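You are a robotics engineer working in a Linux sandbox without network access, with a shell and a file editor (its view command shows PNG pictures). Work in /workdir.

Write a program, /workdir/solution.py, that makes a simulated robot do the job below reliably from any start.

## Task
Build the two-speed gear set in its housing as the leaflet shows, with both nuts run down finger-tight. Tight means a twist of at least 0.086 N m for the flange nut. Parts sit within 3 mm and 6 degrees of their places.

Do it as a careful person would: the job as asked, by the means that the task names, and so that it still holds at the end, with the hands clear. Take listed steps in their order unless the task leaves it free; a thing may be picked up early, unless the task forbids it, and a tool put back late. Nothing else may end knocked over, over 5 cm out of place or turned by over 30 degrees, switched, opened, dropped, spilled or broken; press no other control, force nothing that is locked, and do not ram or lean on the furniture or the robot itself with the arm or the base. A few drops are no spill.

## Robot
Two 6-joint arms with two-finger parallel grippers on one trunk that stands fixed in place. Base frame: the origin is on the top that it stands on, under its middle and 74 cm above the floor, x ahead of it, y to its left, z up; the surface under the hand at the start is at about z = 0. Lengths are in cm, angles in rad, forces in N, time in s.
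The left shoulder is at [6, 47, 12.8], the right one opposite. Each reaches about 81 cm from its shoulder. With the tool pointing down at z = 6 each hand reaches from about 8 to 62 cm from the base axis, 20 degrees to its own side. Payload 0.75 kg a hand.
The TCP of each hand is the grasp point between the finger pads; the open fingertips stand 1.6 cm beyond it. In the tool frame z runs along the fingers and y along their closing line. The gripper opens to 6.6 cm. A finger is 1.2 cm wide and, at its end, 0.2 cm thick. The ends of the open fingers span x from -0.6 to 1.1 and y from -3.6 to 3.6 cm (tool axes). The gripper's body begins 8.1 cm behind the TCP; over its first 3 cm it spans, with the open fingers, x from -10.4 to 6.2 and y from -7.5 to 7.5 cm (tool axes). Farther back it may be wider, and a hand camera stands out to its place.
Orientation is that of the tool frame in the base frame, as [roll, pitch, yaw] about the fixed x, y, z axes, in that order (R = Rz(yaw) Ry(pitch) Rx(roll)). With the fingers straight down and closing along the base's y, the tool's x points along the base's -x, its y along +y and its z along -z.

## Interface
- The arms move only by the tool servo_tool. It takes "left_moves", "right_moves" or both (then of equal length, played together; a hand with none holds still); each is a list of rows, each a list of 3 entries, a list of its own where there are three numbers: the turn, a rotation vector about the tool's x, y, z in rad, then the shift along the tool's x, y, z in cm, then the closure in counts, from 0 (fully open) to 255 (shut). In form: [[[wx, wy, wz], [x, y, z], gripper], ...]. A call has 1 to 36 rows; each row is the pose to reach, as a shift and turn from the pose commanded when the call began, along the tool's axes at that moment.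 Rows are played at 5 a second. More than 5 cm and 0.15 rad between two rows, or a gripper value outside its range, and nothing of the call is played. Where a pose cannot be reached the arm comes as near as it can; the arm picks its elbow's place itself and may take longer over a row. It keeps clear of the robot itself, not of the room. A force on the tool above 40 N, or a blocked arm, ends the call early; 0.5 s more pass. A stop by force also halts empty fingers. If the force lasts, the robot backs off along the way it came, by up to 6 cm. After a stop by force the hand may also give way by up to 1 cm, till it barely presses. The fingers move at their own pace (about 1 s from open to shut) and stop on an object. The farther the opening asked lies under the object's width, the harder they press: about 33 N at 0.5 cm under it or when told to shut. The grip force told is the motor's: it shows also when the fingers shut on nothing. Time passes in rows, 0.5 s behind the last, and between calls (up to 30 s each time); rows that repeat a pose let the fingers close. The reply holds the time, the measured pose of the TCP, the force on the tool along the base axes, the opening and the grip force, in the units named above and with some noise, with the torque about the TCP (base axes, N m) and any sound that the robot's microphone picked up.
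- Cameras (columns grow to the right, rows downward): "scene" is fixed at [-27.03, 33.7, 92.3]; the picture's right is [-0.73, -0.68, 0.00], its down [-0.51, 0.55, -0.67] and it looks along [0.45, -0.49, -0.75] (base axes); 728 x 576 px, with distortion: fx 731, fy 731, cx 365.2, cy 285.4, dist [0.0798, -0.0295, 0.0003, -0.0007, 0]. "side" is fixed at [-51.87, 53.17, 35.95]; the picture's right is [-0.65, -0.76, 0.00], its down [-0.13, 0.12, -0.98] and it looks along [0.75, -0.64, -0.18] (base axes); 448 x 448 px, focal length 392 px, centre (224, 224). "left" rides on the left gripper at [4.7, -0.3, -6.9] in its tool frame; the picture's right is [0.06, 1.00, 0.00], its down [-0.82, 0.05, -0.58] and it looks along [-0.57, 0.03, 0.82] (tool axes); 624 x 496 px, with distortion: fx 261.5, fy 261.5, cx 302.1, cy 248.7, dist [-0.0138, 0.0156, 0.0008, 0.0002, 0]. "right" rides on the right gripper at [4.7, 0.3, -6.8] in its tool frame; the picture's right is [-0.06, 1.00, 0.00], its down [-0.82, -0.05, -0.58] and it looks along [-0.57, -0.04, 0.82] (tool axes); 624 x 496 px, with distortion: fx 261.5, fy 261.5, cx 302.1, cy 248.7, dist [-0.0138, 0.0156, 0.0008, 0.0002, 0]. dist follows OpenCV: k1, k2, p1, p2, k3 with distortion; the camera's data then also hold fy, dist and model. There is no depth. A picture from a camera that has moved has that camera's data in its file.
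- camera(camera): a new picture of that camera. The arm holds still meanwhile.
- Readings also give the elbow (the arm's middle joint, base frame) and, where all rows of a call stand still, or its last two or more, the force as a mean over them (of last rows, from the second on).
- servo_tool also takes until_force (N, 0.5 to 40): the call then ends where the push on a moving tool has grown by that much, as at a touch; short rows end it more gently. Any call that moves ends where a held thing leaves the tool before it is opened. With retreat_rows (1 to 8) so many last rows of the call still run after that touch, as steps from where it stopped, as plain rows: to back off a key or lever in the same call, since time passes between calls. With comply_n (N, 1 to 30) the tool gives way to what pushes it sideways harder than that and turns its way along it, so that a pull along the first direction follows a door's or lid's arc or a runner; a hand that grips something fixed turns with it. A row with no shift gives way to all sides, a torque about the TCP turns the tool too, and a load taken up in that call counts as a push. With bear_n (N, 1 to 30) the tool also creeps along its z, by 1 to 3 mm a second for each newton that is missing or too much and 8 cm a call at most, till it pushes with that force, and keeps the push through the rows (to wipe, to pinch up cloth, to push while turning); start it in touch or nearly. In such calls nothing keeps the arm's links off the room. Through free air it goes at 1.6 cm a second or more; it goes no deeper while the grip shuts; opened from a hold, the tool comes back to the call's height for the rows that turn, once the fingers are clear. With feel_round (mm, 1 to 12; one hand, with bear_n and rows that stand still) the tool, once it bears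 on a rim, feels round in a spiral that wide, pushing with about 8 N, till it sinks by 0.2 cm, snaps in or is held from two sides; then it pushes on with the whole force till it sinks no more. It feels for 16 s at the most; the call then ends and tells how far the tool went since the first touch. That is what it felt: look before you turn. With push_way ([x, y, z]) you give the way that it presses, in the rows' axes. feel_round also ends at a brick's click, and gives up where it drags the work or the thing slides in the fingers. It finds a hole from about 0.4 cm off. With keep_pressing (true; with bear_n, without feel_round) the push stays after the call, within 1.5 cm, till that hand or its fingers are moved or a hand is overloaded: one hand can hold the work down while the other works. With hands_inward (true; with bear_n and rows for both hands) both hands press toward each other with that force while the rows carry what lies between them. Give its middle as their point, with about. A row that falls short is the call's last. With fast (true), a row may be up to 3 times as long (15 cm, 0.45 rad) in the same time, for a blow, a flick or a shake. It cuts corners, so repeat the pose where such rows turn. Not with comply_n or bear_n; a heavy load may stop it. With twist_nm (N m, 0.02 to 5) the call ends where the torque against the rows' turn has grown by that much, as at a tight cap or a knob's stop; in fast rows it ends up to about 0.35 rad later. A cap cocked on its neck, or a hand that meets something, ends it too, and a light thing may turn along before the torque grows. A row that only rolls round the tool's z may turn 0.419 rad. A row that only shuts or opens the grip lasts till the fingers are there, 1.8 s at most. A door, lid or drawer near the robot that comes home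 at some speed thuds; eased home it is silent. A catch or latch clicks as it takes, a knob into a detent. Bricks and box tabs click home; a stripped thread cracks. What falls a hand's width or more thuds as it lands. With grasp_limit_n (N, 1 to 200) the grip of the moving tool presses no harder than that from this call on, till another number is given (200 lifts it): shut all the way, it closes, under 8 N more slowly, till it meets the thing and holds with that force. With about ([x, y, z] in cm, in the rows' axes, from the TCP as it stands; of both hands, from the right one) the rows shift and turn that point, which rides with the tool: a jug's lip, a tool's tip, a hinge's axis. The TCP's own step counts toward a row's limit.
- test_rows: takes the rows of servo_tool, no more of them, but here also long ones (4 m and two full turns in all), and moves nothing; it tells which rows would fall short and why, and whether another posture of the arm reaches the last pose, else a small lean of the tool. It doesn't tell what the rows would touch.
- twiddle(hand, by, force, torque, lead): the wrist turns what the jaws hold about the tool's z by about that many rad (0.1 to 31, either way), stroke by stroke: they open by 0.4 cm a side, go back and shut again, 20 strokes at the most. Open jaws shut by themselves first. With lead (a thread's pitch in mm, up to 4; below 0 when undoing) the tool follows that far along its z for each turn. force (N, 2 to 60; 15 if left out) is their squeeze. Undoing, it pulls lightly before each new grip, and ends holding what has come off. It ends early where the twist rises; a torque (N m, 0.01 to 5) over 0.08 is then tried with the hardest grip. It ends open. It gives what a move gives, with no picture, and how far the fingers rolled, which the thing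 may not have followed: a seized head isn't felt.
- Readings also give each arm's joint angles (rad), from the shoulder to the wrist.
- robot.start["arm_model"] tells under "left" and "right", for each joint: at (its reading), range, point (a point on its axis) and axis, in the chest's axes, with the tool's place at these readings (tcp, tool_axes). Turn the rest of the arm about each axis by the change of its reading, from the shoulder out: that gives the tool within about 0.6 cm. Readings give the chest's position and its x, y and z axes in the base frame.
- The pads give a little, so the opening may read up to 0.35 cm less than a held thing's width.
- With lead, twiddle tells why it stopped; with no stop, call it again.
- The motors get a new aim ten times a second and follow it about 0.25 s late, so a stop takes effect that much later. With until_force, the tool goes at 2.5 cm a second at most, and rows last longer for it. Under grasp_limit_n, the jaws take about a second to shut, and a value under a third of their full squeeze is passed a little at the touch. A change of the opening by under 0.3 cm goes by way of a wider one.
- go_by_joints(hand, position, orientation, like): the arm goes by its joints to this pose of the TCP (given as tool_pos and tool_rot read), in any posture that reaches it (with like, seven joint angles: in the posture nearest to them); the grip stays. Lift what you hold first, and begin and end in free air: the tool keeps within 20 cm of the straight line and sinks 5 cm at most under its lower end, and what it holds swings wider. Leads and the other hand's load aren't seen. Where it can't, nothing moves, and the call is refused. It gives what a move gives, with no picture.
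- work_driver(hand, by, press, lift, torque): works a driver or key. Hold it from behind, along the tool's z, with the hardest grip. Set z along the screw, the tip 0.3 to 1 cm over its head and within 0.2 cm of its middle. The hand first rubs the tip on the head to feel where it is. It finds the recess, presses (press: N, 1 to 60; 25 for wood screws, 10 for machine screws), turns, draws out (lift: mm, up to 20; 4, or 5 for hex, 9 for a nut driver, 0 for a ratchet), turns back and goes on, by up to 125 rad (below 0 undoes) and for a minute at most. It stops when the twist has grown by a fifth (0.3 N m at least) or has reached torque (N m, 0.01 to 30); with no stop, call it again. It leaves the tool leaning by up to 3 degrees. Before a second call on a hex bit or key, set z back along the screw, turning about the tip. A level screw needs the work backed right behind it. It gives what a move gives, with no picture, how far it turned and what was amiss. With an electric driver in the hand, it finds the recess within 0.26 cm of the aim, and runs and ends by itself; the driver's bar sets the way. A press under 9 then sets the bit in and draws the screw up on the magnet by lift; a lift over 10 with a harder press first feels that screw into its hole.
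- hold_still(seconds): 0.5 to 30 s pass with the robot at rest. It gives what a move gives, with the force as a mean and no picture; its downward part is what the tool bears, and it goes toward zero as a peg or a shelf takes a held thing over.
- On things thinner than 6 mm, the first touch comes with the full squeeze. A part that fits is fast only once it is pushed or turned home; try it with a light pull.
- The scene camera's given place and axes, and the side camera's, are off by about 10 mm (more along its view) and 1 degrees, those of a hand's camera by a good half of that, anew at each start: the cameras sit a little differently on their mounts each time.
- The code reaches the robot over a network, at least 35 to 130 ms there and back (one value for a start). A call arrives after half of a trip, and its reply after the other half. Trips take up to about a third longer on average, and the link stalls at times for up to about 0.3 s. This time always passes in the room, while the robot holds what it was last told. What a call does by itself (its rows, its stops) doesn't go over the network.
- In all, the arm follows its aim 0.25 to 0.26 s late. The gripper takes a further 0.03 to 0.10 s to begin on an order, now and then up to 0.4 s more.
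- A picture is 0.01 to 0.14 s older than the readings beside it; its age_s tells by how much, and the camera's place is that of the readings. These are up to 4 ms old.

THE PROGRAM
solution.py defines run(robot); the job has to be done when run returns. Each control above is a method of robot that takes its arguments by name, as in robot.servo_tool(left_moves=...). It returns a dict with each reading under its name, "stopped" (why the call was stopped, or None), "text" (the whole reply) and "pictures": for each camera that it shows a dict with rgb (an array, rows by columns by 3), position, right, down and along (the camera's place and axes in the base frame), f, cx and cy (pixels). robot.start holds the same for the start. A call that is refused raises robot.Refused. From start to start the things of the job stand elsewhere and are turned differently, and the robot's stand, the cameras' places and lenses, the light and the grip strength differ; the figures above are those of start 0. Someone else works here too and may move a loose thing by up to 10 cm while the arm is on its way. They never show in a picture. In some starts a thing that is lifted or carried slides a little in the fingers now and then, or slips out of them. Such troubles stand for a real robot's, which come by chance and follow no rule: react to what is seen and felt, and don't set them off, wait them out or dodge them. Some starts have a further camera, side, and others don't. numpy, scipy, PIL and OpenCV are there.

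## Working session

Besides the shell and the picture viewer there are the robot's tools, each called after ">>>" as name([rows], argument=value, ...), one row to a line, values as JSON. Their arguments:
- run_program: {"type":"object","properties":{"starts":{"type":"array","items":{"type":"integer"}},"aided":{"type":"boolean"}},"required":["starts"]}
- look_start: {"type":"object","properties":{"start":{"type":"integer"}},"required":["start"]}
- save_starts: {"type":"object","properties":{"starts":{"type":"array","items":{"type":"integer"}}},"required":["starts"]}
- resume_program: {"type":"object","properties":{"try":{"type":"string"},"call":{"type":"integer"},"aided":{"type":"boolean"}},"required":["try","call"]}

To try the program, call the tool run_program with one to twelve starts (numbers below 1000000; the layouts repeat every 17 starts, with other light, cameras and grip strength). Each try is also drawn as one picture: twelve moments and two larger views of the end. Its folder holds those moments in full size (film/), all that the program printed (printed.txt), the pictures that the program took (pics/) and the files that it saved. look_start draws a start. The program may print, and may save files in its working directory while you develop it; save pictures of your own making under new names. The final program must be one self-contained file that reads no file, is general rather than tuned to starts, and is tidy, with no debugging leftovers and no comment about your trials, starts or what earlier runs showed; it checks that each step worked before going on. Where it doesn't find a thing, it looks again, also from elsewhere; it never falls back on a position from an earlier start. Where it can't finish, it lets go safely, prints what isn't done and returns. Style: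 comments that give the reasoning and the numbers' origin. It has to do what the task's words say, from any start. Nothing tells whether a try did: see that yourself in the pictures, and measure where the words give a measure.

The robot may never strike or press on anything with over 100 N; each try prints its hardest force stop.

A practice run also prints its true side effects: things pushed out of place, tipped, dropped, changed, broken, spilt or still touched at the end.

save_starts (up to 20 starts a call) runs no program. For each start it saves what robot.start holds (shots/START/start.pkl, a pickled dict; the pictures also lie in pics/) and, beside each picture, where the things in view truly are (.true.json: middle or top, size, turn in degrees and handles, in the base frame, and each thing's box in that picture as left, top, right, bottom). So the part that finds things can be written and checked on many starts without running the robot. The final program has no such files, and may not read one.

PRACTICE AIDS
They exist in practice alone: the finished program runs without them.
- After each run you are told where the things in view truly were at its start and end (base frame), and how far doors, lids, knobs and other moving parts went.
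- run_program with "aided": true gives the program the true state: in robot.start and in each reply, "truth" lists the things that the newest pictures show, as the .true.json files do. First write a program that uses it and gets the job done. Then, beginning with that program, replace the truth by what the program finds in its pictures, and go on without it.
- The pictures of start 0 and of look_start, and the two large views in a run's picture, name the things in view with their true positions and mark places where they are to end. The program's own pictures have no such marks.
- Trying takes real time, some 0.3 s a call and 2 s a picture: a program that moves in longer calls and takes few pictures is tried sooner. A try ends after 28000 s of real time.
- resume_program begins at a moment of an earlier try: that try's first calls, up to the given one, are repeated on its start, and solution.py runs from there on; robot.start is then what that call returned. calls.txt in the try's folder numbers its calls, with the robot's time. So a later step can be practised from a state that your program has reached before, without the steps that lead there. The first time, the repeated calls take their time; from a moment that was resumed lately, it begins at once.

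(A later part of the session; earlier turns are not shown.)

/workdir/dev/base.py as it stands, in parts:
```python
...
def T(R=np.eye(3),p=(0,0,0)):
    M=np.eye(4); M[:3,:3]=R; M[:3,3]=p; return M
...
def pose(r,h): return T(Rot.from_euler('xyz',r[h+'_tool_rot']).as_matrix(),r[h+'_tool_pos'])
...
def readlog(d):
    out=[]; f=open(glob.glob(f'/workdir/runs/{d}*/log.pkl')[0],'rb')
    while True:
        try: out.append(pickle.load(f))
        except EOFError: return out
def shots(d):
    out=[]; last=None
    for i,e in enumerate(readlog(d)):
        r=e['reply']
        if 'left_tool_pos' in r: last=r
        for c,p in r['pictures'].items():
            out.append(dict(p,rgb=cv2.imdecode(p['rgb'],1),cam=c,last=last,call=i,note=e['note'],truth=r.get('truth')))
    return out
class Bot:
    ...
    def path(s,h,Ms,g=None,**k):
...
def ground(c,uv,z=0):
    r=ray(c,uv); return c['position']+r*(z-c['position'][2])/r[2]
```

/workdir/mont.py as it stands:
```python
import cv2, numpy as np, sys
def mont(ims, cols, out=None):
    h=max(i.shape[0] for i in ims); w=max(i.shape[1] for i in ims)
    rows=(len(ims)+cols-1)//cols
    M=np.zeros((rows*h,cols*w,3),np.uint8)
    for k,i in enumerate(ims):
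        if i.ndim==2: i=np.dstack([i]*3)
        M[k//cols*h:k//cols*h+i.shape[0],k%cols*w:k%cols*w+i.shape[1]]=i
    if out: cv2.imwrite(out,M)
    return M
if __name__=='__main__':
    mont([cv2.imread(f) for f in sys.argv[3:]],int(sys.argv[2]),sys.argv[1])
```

>>> run_program(starts=[5,22], aided=true)

```text
start 5: the program ran to its end; ended at 214 s after 183 calls; force stops 0; side effects: none; picture: runs/004_start5/film.png
truly, at the start (base frame, cm): ball bearing middle [17.1, 8.7, 0.5], turned -171.0 degrees; ball bearing middle [13.1, 26.2, 0.5], turned 141.0 degrees; ball bearing middle [14.1, 16.4, 0.5], turned 95.0 degrees; ball bearing middle [42.3, 7.3, 0.5], turned -108.0 degrees; input shaft middle [41.0, 27.5, 5.0], turned -25.0 degrees; output shaft middle [41.0, 22.5, 5.0], turned -12.0 degrees; small drive gear middle [35.0, 33.7, 0.7], turned 50.0 degrees; large driven gear middle [12.8, -6.6, 0.7], turned 169.0 degrees; large drive gear middle [31.2, -18.7, 0.7], turned -22.0 degrees; small driven gear middle [44.4, -2.9, 0.7], turned -111.0 degrees; spacer sleeve middle [39.0, -0.8, 1.0], turned -157.0 degrees; grooved shift collar middle [29.4, -29.0, 1.0], turned 88.0 degrees; shift fork middle [20.5, -35.1, 1.2], turned 36.0 degrees; shift rail middle [41.0, 17.5, 3.8], turned 92.0 degrees; bearing plate middle [54.6, -24.9, 0.5], turned 121.0 degrees; flange nut middle [44.8, -10.1, 0.5], turned -4.0 degrees
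truly, at the end (base frame, cm): ball bearing middle [17.1, 8.7, 0.5], turned -171.0 degrees; ball bearing middle [13.1, 26.2, 0.5], turned 141.0 degrees; ball bearing middle [14.1, 16.4, 0.5], turned 95.0 degrees; ball bearing middle [42.3, 7.3, 0.5], turned -108.0 degrees; input shaft middle [41.0, 27.5, 5.0], turned -25.0 degrees; output shaft middle [41.0, 22.5, 5.0], turned -12.0 degrees; small drive gear middle [31.9, 29.6, 0.7], turned 50.0 degrees; large driven gear middle [12.8, -6.6, 0.7], turned 169.0 degrees; large drive gear middle [31.2, -18.7, 0.7], turned -22.0 degrees; small driven gear middle [44.4, -2.9, 0.7], turned -111.0 degrees; spacer sleeve middle [39.0, -0.8, 1.0], turned -157.0 degrees; grooved shift collar middle [29.4, -29.0, 1.0], turned 88.0 degrees; shift fork middle [20.5, -35.1, 1.2], turned 36.0 degrees; shift rail middle [41.0, 17.5, 3.8], turned 92.0 degrees; bearing plate middle [54.6, -24.9, 0.5], turned 121.0 degrees; flange nut middle [44.8, -10.1, 0.5], turned -4.0 degrees
and 0.0 rad; no clear posture reaches the last pose from here)', 'left hand would fall short': 'row 2 (row 2: the arm is stretched; short by 23.3 cm and 0.0 rad; no clear posture reaches the last pose from here)', 'truth': [{'name': 'ball bearing', 'centre': [17.1, 8.7, 0.5], 'size': [3.2, 3.2, 1.0], 'yaw': -171.0, 'tilt': 0, 'foot_top_z': [0.0, 1.0]}, {'name': 'ball bearing', 'centre': [13.1, 26.2, 0.5], 'size': [3.2, 3.2, 1.0], 'yaw': 141.0, 'tilt': 0, 'foot_top_z': [0.0, 1.0]}, {'name': 'ball bearing', 'centre': [14.1, 16.4, 0.5], 'size': [3.2, 3.2, 1.0], 'yaw': 95.0, 'tilt': 0, 'foot_top_z': [0.0, 1.0]}, {'name': 'ball bearing', 'centre': [42.3, 7.3, 0.5], 'size': [3.2, 3.2, 1.0], 'yaw': -108.0, 'tilt': 0, 'foot_top_z': [0.0, 1.0]}, {'name': 'input shaft',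 'centre': [41.0, 27.5, 5.0], 'size': [2.0, 2.0, 8.2], 'yaw': -25.0, 'tilt': 0, 'foot_top_z': [0.9, 9.1]}, {'name': 'output shaft', 'centre': [41.0, 22.5, 5.0], 'size': [2.0, 2.0, 8.2], 'yaw': -12.0, 'tilt': 0, 'foot_top_z': [0.9, 9.1]}, {'name': 'small drive gear', 'centre': [35.0, 33.7, 0.7], 'size': [3.8, 3.8, 1.4], 'yaw': 50.0, 'tilt': 0, 'foot_top_z': [0.0, 1.4]}, {'name': 'large driven gear', 'centre': [12.8, -6.6, 0.7], 'size': [5.4, 5.4, 1.4], 'yaw': 169.0, 'tilt': 0, 'foot_top_z': [0.0, 1.4]}, {'name': 'large drive gear', 'centre': [31.2, -18.7, 0.7], 'size': [5.4, 5.4, 1.4], 'yaw': -22.0, 'tilt': 0, 'foot_top_z': [0.0, 1.4]}, {'name': 'small driven gear', 'centre': [44.4, -2.9, 0.7], 'size': [3.8, 3.8, 1.4], 'yaw': -111.0, 'tilt': 0, 'foot_top_z': [0.0, 1.4]}, {'name': 'spacer sleeve', 'centre': [39.0, -0.8, 1.0], 'size': [2.2, 2.2, 2.0], 'yaw': -157.0, 'tilt': 0, 'foot_top_z': [0.0, 2.0]}, {'name': 'grooved shift collar', 'centre': [29.4, -29.0, 1.0], 'size': [3.2, 3.2, 2.0], 'yaw': 88.0, 'tilt': 0, 'foot_top_z': [0.0, 2.0]}, {'name': 'shift fork', 'centre': [20.5, -35.1, 1.2], 'size': [6.6, 3.7, 2.4], 'yaw': 36.0, 'tilt': 0, 'foot_top_z': [0.0, 2.4]}, {'name': 'shift rail', 'centre': [41.0, 17.5, 3.8], 'size': [0.8, 0.8, 6.8], 'yaw': 92.0, 'tilt': 0, 'foot_top_z': [0.4, 7.2]}, {'name': 'bearing plate', 'centre': [54.6, -24.9, 0.5], 'size': [18.4, 6.9, 1.0], 'yaw': 121.0, 'tilt': 0, 'foot_top_z': [0.0, 1.0]}, {'name': 'flange nut', 'centre': [44.8, -10.1, 0.5], 'size': [2.1, 2.1, 1.0], 'yaw': -4.0, 'tilt': 0, 'foot_top_z': [0.0, 1.0]}], 'pictures': {}}
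0 6.6 0.0
60 5.0 0.1
120 3.5 0.1
180 1.9 0.2
230 0.6 0.0
255 0.0 17.7
0 6.6 0.1
60 5.0 0.2
120 3.5 0.0
180 1.9 0.0
230 0.6 0.1
255 0.0 17.0

start 22: the program ran to its end; ended at 210 s after 183 calls; force stops 0; side effects: none; picture: runs/004_start22/film.png
truly, at the start (base frame, cm): ball bearing middle [17.1, 8.7, 0.5], turned -171.0 degrees; ball bearing middle [13.1, 26.2, 0.5], turned 141.0 degrees; ball bearing middle [14.1, 16.4, 0.5], turned 95.0 degrees; ball bearing middle [42.3, 7.3, 0.5], turned -108.0 degrees; input shaft middle [41.0, 27.5, 5.0], turned -25.0 degrees; output shaft middle [41.0, 22.5, 5.0], turned -12.0 degrees; small drive gear middle [35.0, 33.7, 0.7], turned 50.0 degrees; large driven gear middle [12.8, -6.6, 0.7], turned 169.0 degrees; large drive gear middle [31.2, -18.7, 0.7], turned -22.0 degrees; small driven gear middle [44.4, -2.9, 0.7], turned -111.0 degrees; spacer sleeve middle [39.0, -0.8, 1.0], turned -157.0 degrees; grooved shift collar middle [29.4, -29.0, 1.0], turned 88.0 degrees; shift fork middle [20.5, -35.1, 1.2], turned 36.0 degrees; shift rail middle [41.0, 17.5, 3.8], turned 92.0 degrees; bearing plate middle [54.6, -24.9, 0.5], turned 121.0 degrees; flange nut middle [44.8, -10.1, 0.5], turned -4.0 degrees
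truly, at the end (base frame, cm): ball bearing middle [17.1, 8.7, 0.5], turned -171.0 degrees; ball bearing middle [13.1, 26.2, 0.5], turned 141.0 degrees; ball bearing middle [14.1, 16.4, 0.5], turned 95.0 degrees; ball bearing middle [42.3, 7.3, 0.5], turned -108.0 degrees; input shaft middle [41.0, 27.5, 5.0], turned -25.0 degrees; output shaft middle [41.0, 22.5, 5.0], turned -12.0 degrees; small drive gear middle [35.0, 33.7, 0.7], turned 50.0 degrees; large driven gear middle [12.8, -6.6, 0.7], turned 169.0 degrees; large drive gear middle [31.2, -18.7, 0.7], turned -22.0 degrees; small driven gear middle [44.4, -2.9, 0.7], turned -111.0 degrees; spacer sleeve middle [39.0, -0.8, 1.0], turned -157.0 degrees; grooved shift collar middle [29.4, -29.0, 1.0], turned 88.0 degrees; shift fork middle [20.5, -35.1, 1.2], turned 36.0 degrees; shift rail middle [41.0, 17.5, 3.8], turned 92.0 degrees; bearing plate middle [54.6, -24.9, 0.5], turned 121.0 degrees; flange nut middle [44.8, -10.1, 0.5], turned -4.0 degrees
d; no clear posture reaches the last pose from here)', 'left hand would fall short': 'row 2 (row 2: the arm is stretched; short by 23.2 cm and 0.0 rad; no clear posture reaches the last pose from here)', 'truth': [{'name': 'ball bearing', 'centre': [17.1, 8.7, 0.5], 'size': [3.2, 3.2, 1.0], 'yaw': -171.0, 'tilt': 0, 'foot_top_z': [0.0, 1.0]}, {'name': 'ball bearing', 'centre': [13.1, 26.2, 0.5], 'size': [3.2, 3.2, 1.0], 'yaw': 141.0, 'tilt': 0, 'foot_top_z': [0.0, 1.0]}, {'name': 'ball bearing', 'centre': [14.1, 16.4, 0.5], 'size': [3.2, 3.2, 1.0], 'yaw': 95.0, 'tilt': 0, 'foot_top_z': [0.0, 1.0]}, {'name': 'ball bearing', 'centre': [42.3, 7.3, 0.5], 'size': [3.2, 3.2, 1.0], 'yaw': -108.0, 'tilt': 0, 'foot_top_z': [0.0, 1.0]}, {'name': 'input shaft', 'centre':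 [41.0, 27.5, 5.0], 'size': [2.0, 2.0, 8.2], 'yaw': -25.0, 'tilt': 0, 'foot_top_z': [0.9, 9.1]}, {'name': 'output shaft', 'centre': [41.0, 22.5, 5.0], 'size': [2.0, 2.0, 8.2], 'yaw': -12.0, 'tilt': 0, 'foot_top_z': [0.9, 9.1]}, {'name': 'small drive gear', 'centre': [35.0, 33.7, 0.7], 'size': [3.8, 3.8, 1.4], 'yaw': 50.0, 'tilt': 0, 'foot_top_z': [0.0, 1.4]}, {'name': 'large driven gear', 'centre': [12.8, -6.6, 0.7], 'size': [5.4, 5.4, 1.4], 'yaw': 169.0, 'tilt': 0, 'foot_top_z': [0.0, 1.4]}, {'name': 'large drive gear', 'centre': [31.2, -18.7, 0.7], 'size': [5.4, 5.4, 1.4], 'yaw': -22.0, 'tilt': 0, 'foot_top_z': [0.0, 1.4]}, {'name': 'small driven gear', 'centre': [44.4, -2.9, 0.7], 'size': [3.8, 3.8, 1.4], 'yaw': -111.0, 'tilt': 0, 'foot_top_z': [0.0, 1.4]}, {'name': 'spacer sleeve', 'centre': [39.0, -0.8, 1.0], 'size': [2.2, 2.2, 2.0], 'yaw': -157.0, 'tilt': 0, 'foot_top_z': [0.0, 2.0]}, {'name': 'grooved shift collar', 'centre': [29.4, -29.0, 1.0], 'size': [3.2, 3.2, 2.0], 'yaw': 88.0, 'tilt': 0, 'foot_top_z': [0.0, 2.0]}, {'name': 'shift fork', 'centre': [20.5, -35.1, 1.2], 'size': [6.6, 3.7, 2.4], 'yaw': 36.0, 'tilt': 0, 'foot_top_z': [0.0, 2.4]}, {'name': 'shift rail', 'centre': [41.0, 17.5, 3.8], 'size': [0.8, 0.8, 6.8], 'yaw': 92.0, 'tilt': 0, 'foot_top_z': [0.4, 7.2]}, {'name': 'bearing plate', 'centre': [54.6, -24.9, 0.5], 'size': [18.4, 6.9, 1.0], 'yaw': 121.0, 'tilt': 0, 'foot_top_z': [0.0, 1.0]}, {'name': 'flange nut', 'centre': [44.8, -10.1, 0.5], 'size': [2.1, 2.1, 1.0], 'yaw': -4.0, 'tilt': 0, 'foot_top_z': [0.0, 1.0]}], 'pictures': {}}
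0 6.59 0.0
60 4.99 0.1
120 3.49 0.1
180 1.89 0.0
230 0.61 0.1
255 0.0 25.7
0 6.59 0.0
60 4.99 0.0
120 3.49 0.1
180 1.89 0.1
230 0.61 0.1
255 0.0 25.5
```

```bash
cd /workdir; ls -l --time-style=full-iso runs/00[45]*/{solution.py,log.pkl}
```

```text
-rw-r--r-- 1 agent agent 31215909 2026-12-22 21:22:53.006521410 +0000 runs/004_start22/log.pkl
-rw-r--r-- 1 agent agent     1520 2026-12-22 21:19:04.961197583 +0000 runs/004_start22/solution.py
-rw-r--r-- 1 agent agent 34914812 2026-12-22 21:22:47.549277786 +0000 runs/004_start5/log.pkl
-rw-r--r-- 1 agent agent     1520 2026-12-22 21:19:04.723883317 +0000 runs/004_start5/solution.py
```

```bash
cd /workdir; cp mont.py dev/; cat > t.py <<'E'
import sys; sys.path.insert(0,'/workdir/dev')
from base import *; from mont import mont
S=shots('004_start5')
print([(i,s['cam'][0],s['note'].get('what')) for i,s in enumerate(S) if i==0 or s['note'].get('what')!=S[i-1]['note'].get('what')],len(S))
mont([S[i]['rgb'][...,::-1] for i in (39,41,43,49,50,51)],3,'v/a.png')
def crop(i,x,y,r=65,k=3): return cv2.resize(S[i]['rgb'][max(0,y-r):y+r,x-r:x+r,::-1],None,fx=k,fy=k,interpolation=cv2.INTER_CUBIC)
mont([S[i]['rgb'][:260,170:430,::-1] for i in list(range(24,33))+list(range(58,76))],6,'v/b.png')
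L=readlog('004_start5')
print(np.mean([e['dt'] for e in L if e['name']=='camera']),np.sum([e['dt'] for e in L if e['name']!='camera']))
E
python3 t.py
```

```text
[(0, 's', None), (5, 'l', 'housing'), (24, 'l', (13, 26)), (27, 'l', (35, 34)), (30, 'l', (41, 22.5)), (33, 'l', 'fingers'), (39, 'r', 'housing'), (58, 'r', (13, -7)), (61, 'r', (20, -35)), (64, 'r', (29, -29)), (67, 'r', (31, -19)), (70, 'r', (45, -10)), (73, 'r', (55, -25)), (76, 'r', 'fingers')] 82
1.1042499083739061 134.90008330345154
```

View /workdir/v/a.png

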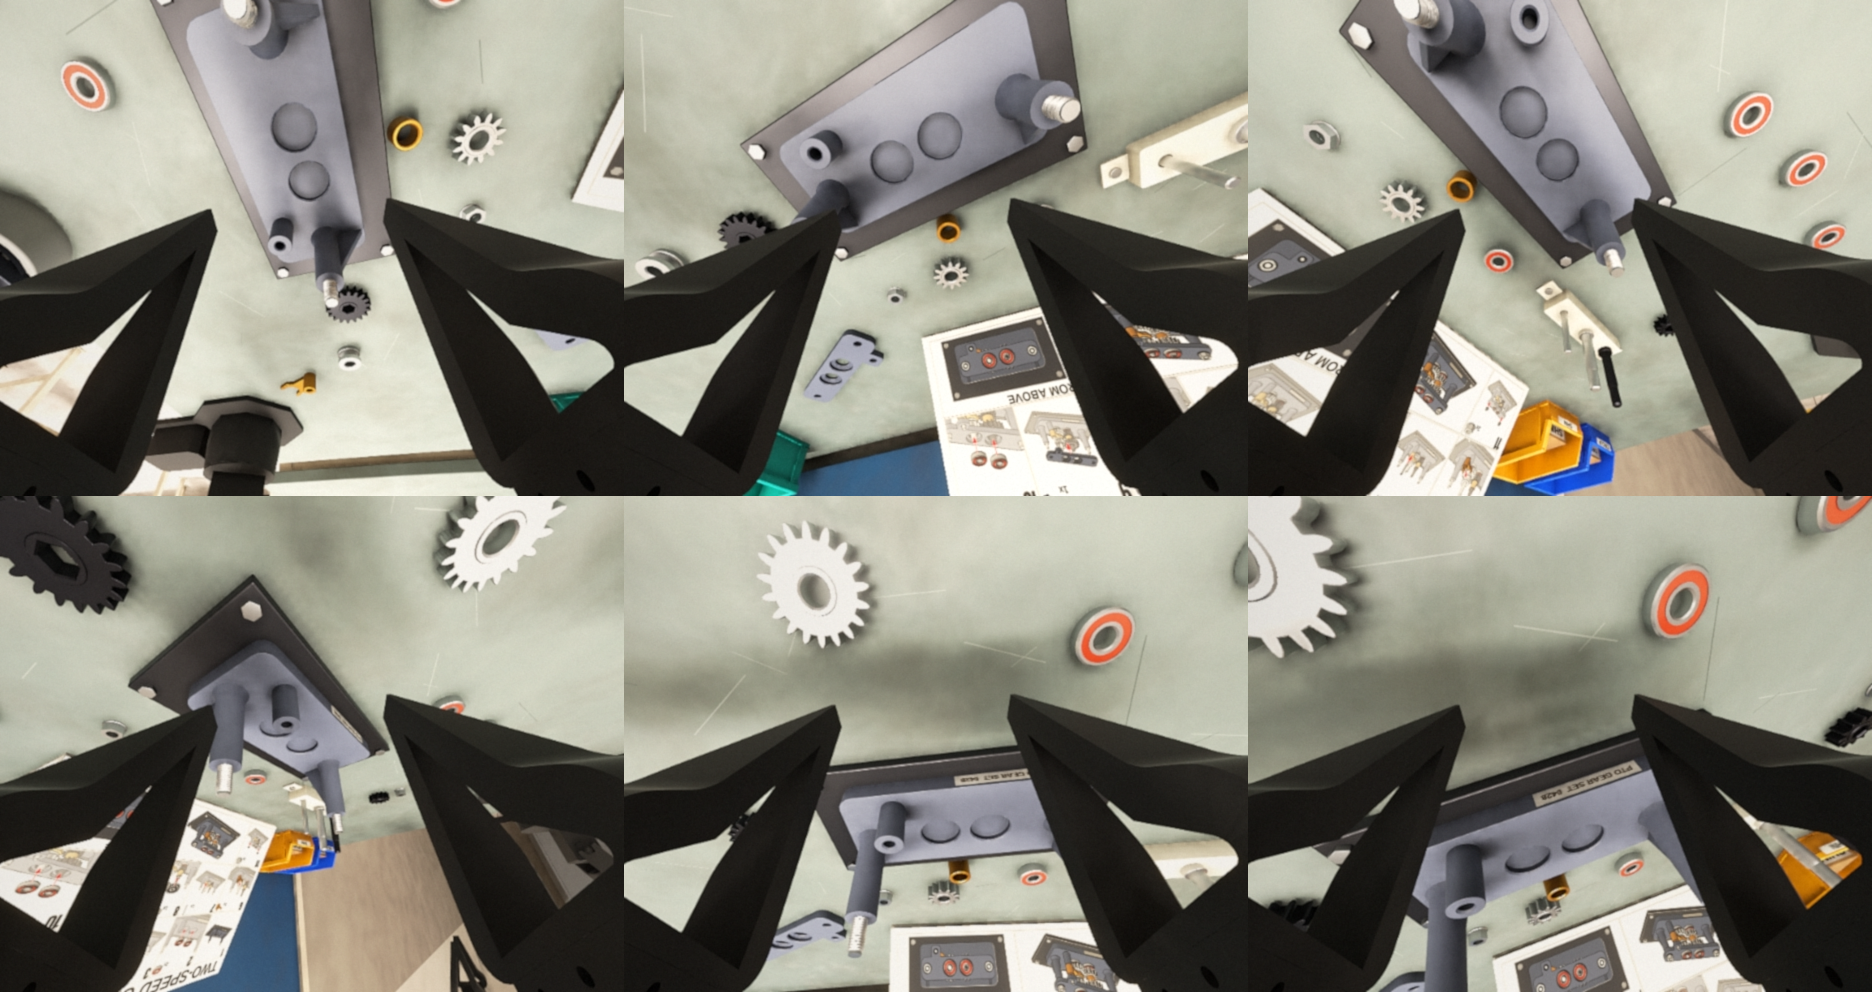

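View /workdir/v/b.png

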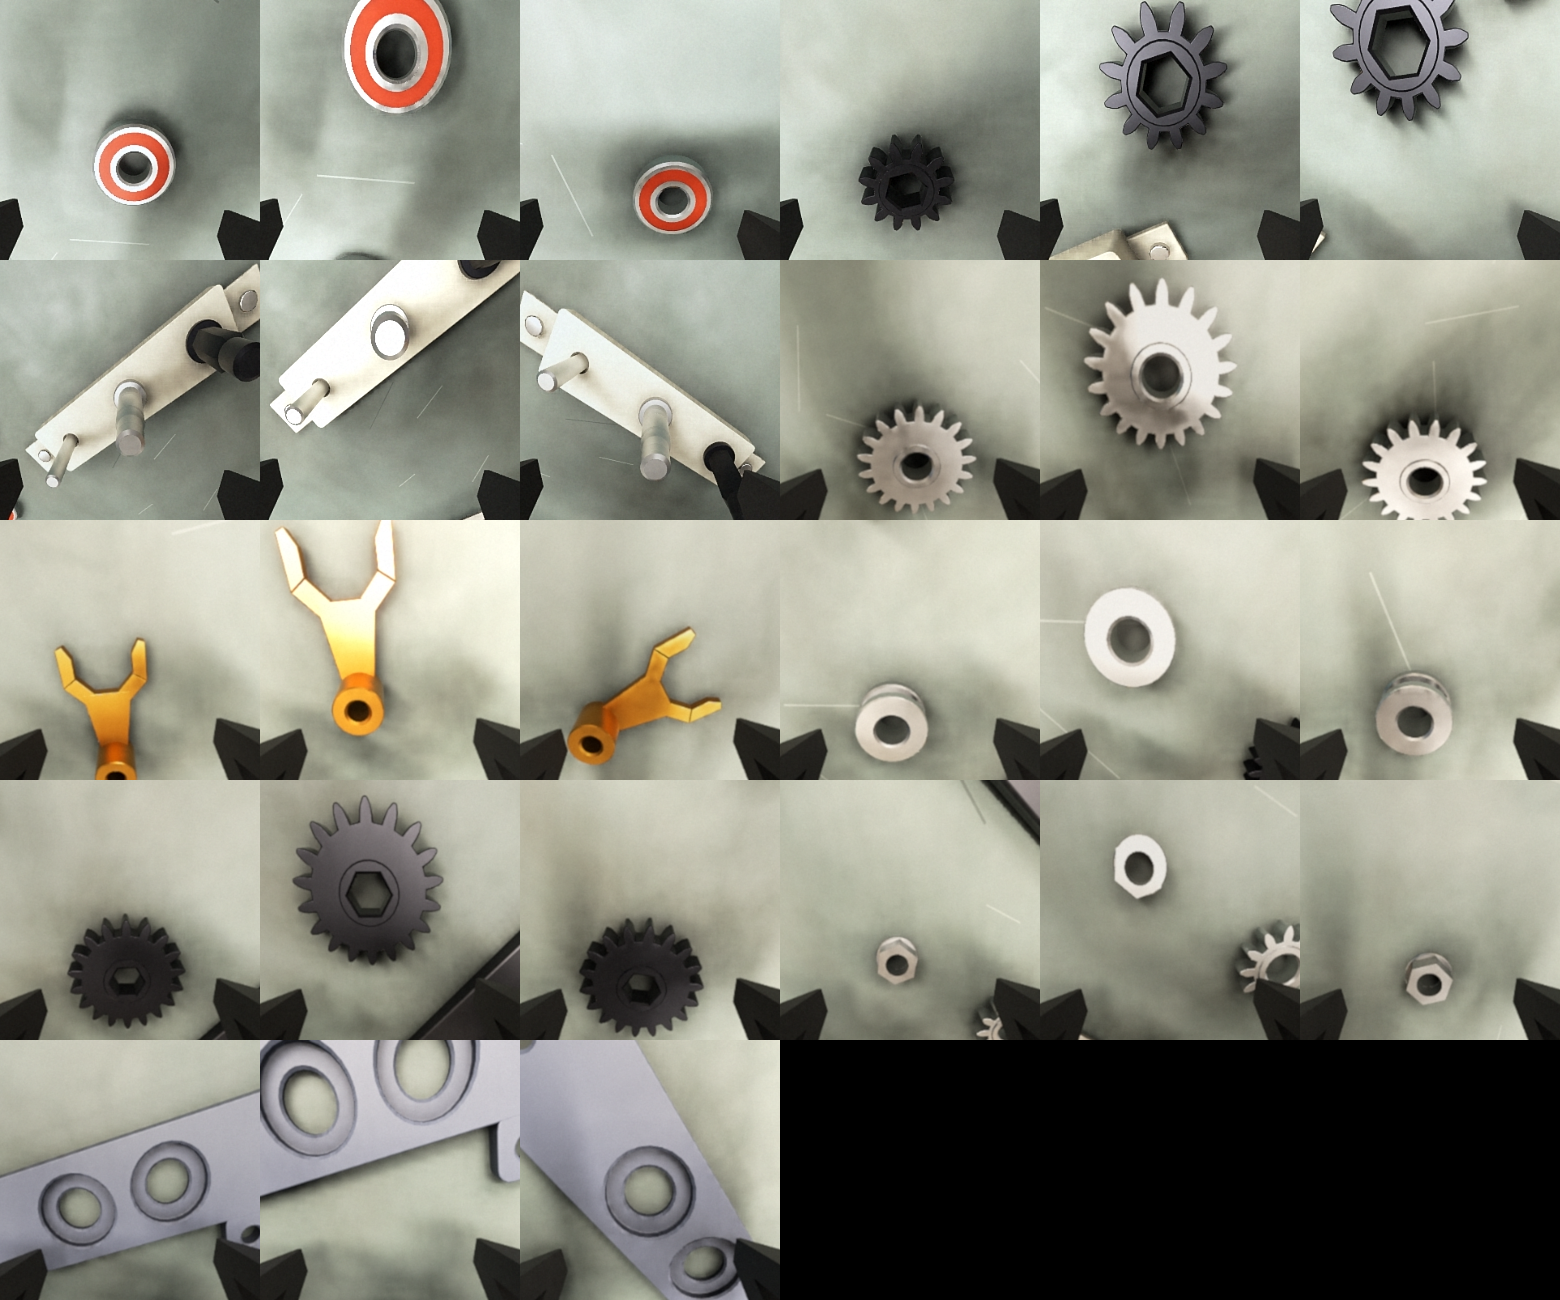

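```bash
cd /workdir; mkdir -p src; cat > src/a_geom.py <<'E'
import itertools

import cv2
import numpy as np
from scipy.spatial.transform import Rotation

# ---------------------------------------------------------------------------
# Poses: 4 x 4 matrices, cm and rad
# ---------------------------------------------------------------------------

norm, inv = np.linalg.norm, np.linalg.inv
UP = np.array([0.0, 0.0, 1.0])


def shift(x=0.0, y=0.0, z=0.0):
    m = np.eye(4)
    m[:3, 3] = x, y, z
    return m


def turn(vector):
    m = np.eye(4)
    m[:3, :3] = cv2.Rodrigues(np.array(vector, float))[0]
    return m


def turn_y(angle):
    return turn([0, angle, 0])


def turn_z(angle):
    return turn([0, 0, angle])


def rotvec(m):
    return Rotation.from_matrix(m[..., :3, :3]).as_rotvec()


def step(six):
    """The small move [shift, rotation vector] as a pose."""
    return shift(*six[:3]) @ turn(six[3:])


def between(a, b):
    """The move, in a's axes, that takes pose a to pose b."""
    m = inv(a) @ b
    return np.concatenate([m[..., :3, 3], rotvec(m)], -1)


def carry(pose, points):
    return np.asarray(points, float) @ pose[:3, :3].T + pose[:3, 3]


def yaw_of(pose):
    return np.arctan2(pose[1, 0] - pose[0, 1], pose[0, 0] + pose[1, 1])


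def tilt_of(pose):
    return np.arccos(np.clip(pose[2, 2], -1, 1))


def wrap(angle, period=2 * np.pi):
    return (angle + period / 2) % period - period / 2


def unit(v):
    return v / np.maximum(norm(v, axis=-1, keepdims=True), 1e-9)


E
cat > src/b_shape.py <<'E'
# ---------------------------------------------------------------------------
# Shapes: every part is a stack of flat outlines drawn out along its z
# ---------------------------------------------------------------------------

def circle(radius, x=0.0, y=0.0, corners=48):
    a = np.arange(corners) * 2 * np.pi / corners
    return np.c_[x + radius * np.cos(a), y + radius * np.sin(a)]


def hexagon(flats, x=0.0, y=0.0):
    return circle(flats / np.sqrt(3), x, y, 6)


def box(x0, x1, y0, y1, radius=0.01):
    a = np.linspace(0, np.pi / 2, 5)
    middles = [(x1 - radius, y1 - radius), (x0 + radius, y1 - radius),
               (x0 + radius, y0 + radius), (x1 - radius, y0 + radius)]
    return np.vstack([m + radius * np.c_[np.cos(a + k * np.pi / 2), np.sin(a + k * np.pi / 2)]
                      for k, m in enumerate(middles)])


def along(outline, count):
    """Evenly spread points of a closed outline and its directions there."""
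    sides = np.roll(outline, -1, 0) - outline
    ends = np.r_[0, np.cumsum(norm(sides, axis=1))]
    at = (np.arange(count) + 0.5) * ends[-1] / count
    i = np.searchsorted(ends, at) - 1
    return outline[i] + unit(sides[i]) * (at - ends[i])[:, None], unit(sides[i])


class Slab:
    """An outline with holes between two heights; it hides what lies behind."""
    CELL = 0.025

    def __init__(self, outline, z0, z1, holes=()):
        self.outline = outline
        self.low = np.r_[outline.min(0), z0]
        self.high = np.r_[outline.max(0), z1]
        size = ((self.high - self.low)[1::-1] / self.CELL).astype(int) + 2
        self.filled = np.zeros(size, np.uint8)
        for line, value in [(outline, 1)] + [(hole, 0) for hole in holes]:
            cells = np.rint((line - self.low[:2]) / self.CELL).astype(np.int32)
            cv2.fillPoly(self.filled, [cells], value)

    def blocks(self, points, eye):
        ray = eye - points
        ray[ray == 0] = 1e-9
        a, b = (self.low - points) / ray, (self.high - points) / ray
        # The first 1.5 mm of a ray are left out, or every edge would hide itself.
        enter = np.maximum(np.minimum(a, b).max(1), 0.15 / norm(ray, axis=1))
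        leave = np.minimum(np.maximum(a, b).min(1), 1)
        hit = enter < leave
        if hit.any():
            t = np.linspace(enter[hit], leave[hit], 12)[..., None]
            cells = np.rint((points[hit] + t * ray[hit] - self.low) / self.CELL).astype(int)
            hit[hit] = self.filled[cells[..., 1], cells[..., 0]].any(0)
        return hit


class Shape:
    """Slabs, and the edges of them that show in a picture."""

    def __init__(self):
        self.slabs, self.walls = [], []
        self.points, self.ways = np.zeros((0, 3)), np.zeros((0, 3))

    def slab(self, outline, z0, z1, *holes):
        self.slabs.append(Slab(outline, z0, z1, holes))

    def rim(self, outline, z, count):
        points, ways = along(outline, count)
        self.points = np.vstack([self.points, np.c_[points, np.full(count, z)]])
        self.ways = np.vstack([self.ways, np.c_[ways, np.zeros(count)]])

    def wall(self, outline, z0, z1, count):
        """A convex upright wall: its two outermost lines depend on the viewer."""
        self.walls.append((outline, np.linspace(z0, z1, count + 2)[1:-1]))

    def edges(self, eye):
        points, ways = [self.points], [self.ways]
        for outline, heights in self.walls:
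            rays = (outline - eye[:2]) @ [1, 1j]
            bearing = np.angle(rays / rays.mean())
            for i in (bearing.argmin(), bearing.argmax()):
                points.append(np.c_[np.tile(outline[i], (len(heights), 1)), heights])
                ways.append(np.tile(UP, (len(heights), 1)))
        return np.vstack(points), np.vstack(ways)

    def hides(self, points, eye):
        return np.any([slab.blocks(points, eye) for slab in self.slabs], 0)


E
cat > dev/vis0.py <<'E'
exec(open('/workdir/src/a_geom.py').read()+open('/workdir/src/b_shape.py').read())
class View:
    def __init__(s,pic):
        s.rgb=pic['rgb']; s.f=np.array([pic['f'],pic.get('fy',pic['f'])]); s.c=np.array([pic['cx'],pic['cy']]); s.dist=np.array(pic.get('dist',np.zeros(5)),float)
        s.pose=np.eye(4); s.pose[:3,:3]=Rotation.from_matrix(np.array([pic['right'],pic['down'],pic['along']]).T).as_matrix(); s.pose[:3,3]=pic['position']
        im=cv2.GaussianBlur(s.rgb.astype(np.float32),(0,0),0.7)
        s.im=im
        s.gx=cv2.Scharr(im,-1,1,0,scale=1/32); s.gy=cv2.Scharr(im,-1,0,1,scale=1/32)
        s.noise=np.median(norm(s.gx[::3,::3],axis=2))
        s.free=np.zeros(s.rgb.shape[:2],np.uint8); s.free[4:-4,4:-4]=1
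    def px(s,P):
        z=np.maximum(P[...,2],0.3); x=P[...,0]/z; y=P[...,1]/z; r=np.minimum(x*x+y*y,4); k1,k2,p1,p2,k3=s.dist
        g=1+r*(k1+r*(k2+r*k3))
        return np.stack([x*g+2*p1*x*y+p2*(r+2*x*x),y*g+p1*(r+2*y*y)+2*p2*x*y],-1)*s.f+s.c
    def at(s,im,p,how=cv2.INTER_LINEAR): return cv2.remap(im,p.astype(np.float32),None,how)
    def vis(s,shape,M,others=()):
        "M: shape in camera frame"
        eye=inv(M)[:3,3]; P,W=shape.edges(eye); C=carry(M,P)
        ok=(s.at(s.free,s.px(C)[None],cv2.INTER_NEAREST)[0]>0)&(C[:,2]>1)
        ok[ok]=~shape.hides(P[ok],eye)
        for o,N in others:
            Ni=inv(N); ok[ok]=~o.hides(carry(Ni,C[ok]),Ni[:3,3])
        return P,W,ok
    def proj(s,M,P,W):
        p=s.px(carry(M,P)); t=unit(s.px(carry(M,P+W*.02))-p)
        return p,np.c_[t[:,1],-t[:,0]]
    def strength(s,q,n):
        gx,gy=s.at(s.gx,q,cv2.INTER_CUBIC),s.at(s.gy,q,cv2.INTER_CUBIC)
        nx,ny=n[:,0,None,None],n[:,1,None,None]
        d=gx*nx+gy*ny
        return norm(d,axis=2),norm(gy*nx-gx*ny,axis=2),d.sum(2)
    def match(s,p,n,R):
        o=np.arange(-R-1,R+1.01,.5); a,b,d=s.strength(p[:,None]+n[:,None]*o[:,None],n)
        m=a[:,1:-1]; peak=(m>=a[:,:-2])&(m>a[:,2:])&(m>1.5*b[:,1:-1])&(m>3*s.noise+.5)
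        sc=peak*np.sqrt(m)*np.exp(-(o[1:-1]/R)**2); i=sc.argmax(1)+1; k=np.arange(len(p))
        l,c,r=a[k,i-1],a[k,i],a[k,i+1]
        return o[i]+.25*(r-l)/np.maximum(2*c-l-r,1e-6)*(sc.max(1)>0),(sc.max(1)>0)*c/(c+8*s.noise+3),np.sign(d[k,i])*c/(c+20)
    def jac(s,M,P,n):
        C=carry(M,P); g=np.c_[n*s.f/C[:,2:],np.zeros(len(P))]; g[:,2]=-(g[:,:2]*C[:,:2]).sum(1)/C[:,2]
        g=g@M[:3,:3]
        return np.c_[g,np.cross(P,g)]
    def fit(s,shape,M,sig,Rs=(6,4,3,2,2,1.5),others=(),M0=None):
        if M0 is None: M0=M
        L=np.diag(1/np.array(sig,float)**2)
        for R in Rs:
            P,W,ok=s.vis(shape,M,others); P,W=P[ok],W[ok]
            if len(P)<5: return M,0,L
            p,n=s.proj(M,P,W); e,w,_=s.match(p,n,R); J=s.jac(M,P,n); d=np.zeros(6)
            for _ in range(4):
                ww=w/(1+((e-J@d)/(.25*R))**2)/.5**2
                H=J.T@(J*ww[:,None]); d=np.linalg.solve(H+L,J.T@(ww*e)+L@between(M,M0))
            M=M@step(d)
        return M,np.mean((w>0)&(abs(e-J@d)<1)),H
    def search(s,shape,M,R,rolls=(0,),scales=(1,),yaws=(0,)):
        best=(-1,M); g=np.arange(-R,R+1,2.); O=np.stack(np.meshgrid(g,g),-1).reshape(-1,2)
        for r in rolls:
          for y in yaws:
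            for sc in scales:
                N=turn(unit(M[:3,3])*r)@M@turn_z(y); N[:3,3]*=sc
                P,W,ok=s.vis(shape,N); k=max(1,ok.sum()//150); P,W=P[ok][::k],W[ok][::k]
                if len(P)<5: continue
                p,n=s.proj(N,P,W); a,b,_=s.strength(p[:,None]+O,n)
                v=(np.maximum(a-b,0)/(a+8)).mean(0); i=v.argmax()
                if v[i]>best[0]:
                    c=unit(carry(N,P).mean(0)); c2=unit(c/c[2]+np.r_[O[i]/s.f,0])
                    best=(v[i],turn(np.cross(c,c2))@N)
        return best[1]
    def draw(s,items,k=2,crop=None):
        im=cv2.resize(s.rgb[...,::-1],None,fx=k,fy=k,interpolation=cv2.INTER_CUBIC)
        for shape,M in items:
            P,W,ok=s.vis(shape,M,[i for i in items if i[1] is not M])
            for p in s.px(carry(M,P[ok])): cv2.circle(im,tuple(np.rint(((p+.5)*k-.5)*16).astype(int)),16,(0,255,0),-1,cv2.LINE_AA,4)
        if crop:
            c=(s.px(carry(items[0][1],items[0][0].points)).mean(0)*k); im=cv2.getRectSubPix(im,(crop,crop),tuple(np.rint(c)+.5))
        return im
def fingermask(v,w=6.6):
    d=(6.6-w)*13.5
    for poly in ([(0,272),(205+d,188),(226+d,200),(226+d,235),(135+3*d,496),(0,496)],[(624,250),(395-d,188),(376-d,198),(376-d,235),(470-3*d,496),(624,496)]):
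        cv2.fillPoly(v.free,[np.array(poly,np.int32)],0)
E
cat > dev/hmodel.py <<'E'
from vis0 import *
HP=dict(bx=12.4,by=6.5,bz=1.0,boltx=11.4,bolty=5.5,boltr=.55,boltz=1.4,kx=9.6,ky0=-4.9,ky1=3.4,kz=2.4,kr=1.2,sx=2.05,pr=1.7,stx=7.8,plr=1.1,plz=8.8,str_=.5,stz=10.8,sttr=.42,rx=5.44,ry=-3.39,rr=1.0,rz=5.0,rh=.5)
def housing(bx,by,bz,boltx,bolty,boltr,boltz,kx,ky0,ky1,kz,kr,sx,pr,stx,plr,plz,str_,stz,sttr,rx,ry,rr,rz,rh,solid=True):
    s=Shape()
    if not solid: s.slab=lambda *a:None
    o=box(-bx,bx,-by,by); s.slab(o,0,bz); s.rim(o,bz,160)
    o=box(-kx,kx,ky0,ky1,kr); s.slab(o,bz,kz); s.rim(o,kz,140)
    for a in (-1,1):
        for b in (-1,1):
            s.rim(circle(boltr,a*boltx,b*bolty),boltz,12)
        s.rim(circle(pr,a*sx),kz,36)
        o=circle(plr,a*stx); s.slab(o,kz,plz); s.rim(o,plz,24); s.wall(o,plz-2.5,plz,6)
        o=circle(str_,a*stx); s.slab(o,plz,stz); s.rim(circle(sttr,a*stx),stz,16); s.wall(o,plz,stz,8)
    o=circle(rr,rx,ry); s.slab(o,kz,rz); s.rim(o,rz,24); s.wall(o,kz,rz,6); s.rim(circle(rh,rx,ry),rz,16)
    return s
E
cat > t.py <<'E'
import sys; sys.path.insert(0,'/workdir/dev')
from base import *; from mont import mont; from hmodel import *
S=shots('004_start5')
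Hs=housing(**HP); Hw=shift(31.2,.5)@turn_z(-np.pi/2)
ims=[]
for i in (39,41,43,49,50,52):
    v=View(S[i]); fingermask(v); M=inv(v.pose)@Hw
    t=time.time()
    M1=v.search(Hs,M,40,(-.1,-.05,0,.05,.1),(.95,1,1.05))
    M2,q,H=v.fit(Hs,M1,[1,1,1,.1,.1,.1],Rs=(10,8,6,6,4,4,3))
    print(q,between(v.pose,Hw@inv(M2)),time.time()-t)
    ims.append(v.draw([(Hs,M2)])[:760,200:1100])
mont(ims,2,'v/a.png')
E
python3 t.py
```

```text
0.6268292682926829 [ 0.466 -0.886 -0.715 -0.008 -0.057  0.048] 0.5008461475372314
0.656934306569343 [ 1.219  0.17  -0.648  0.03  -0.039  0.075] 0.4979240894317627
0.649616368286445 [ 0.465  0.498 -0.199 -0.006 -0.011  0.095] 0.43744397163391113
0.425531914893617 [ 0.057 -0.809  0.349 -0.051 -0.02   0.087] 0.3717803955078125
0.6085714285714285 [ 0.929  0.39  -0.533  0.029 -0.038  0.092] 0.403228759765625
0.7572559366754618 [ 0.987  0.421 -0.344  0.026 -0.031  0.094] 0.46179723739624023
```

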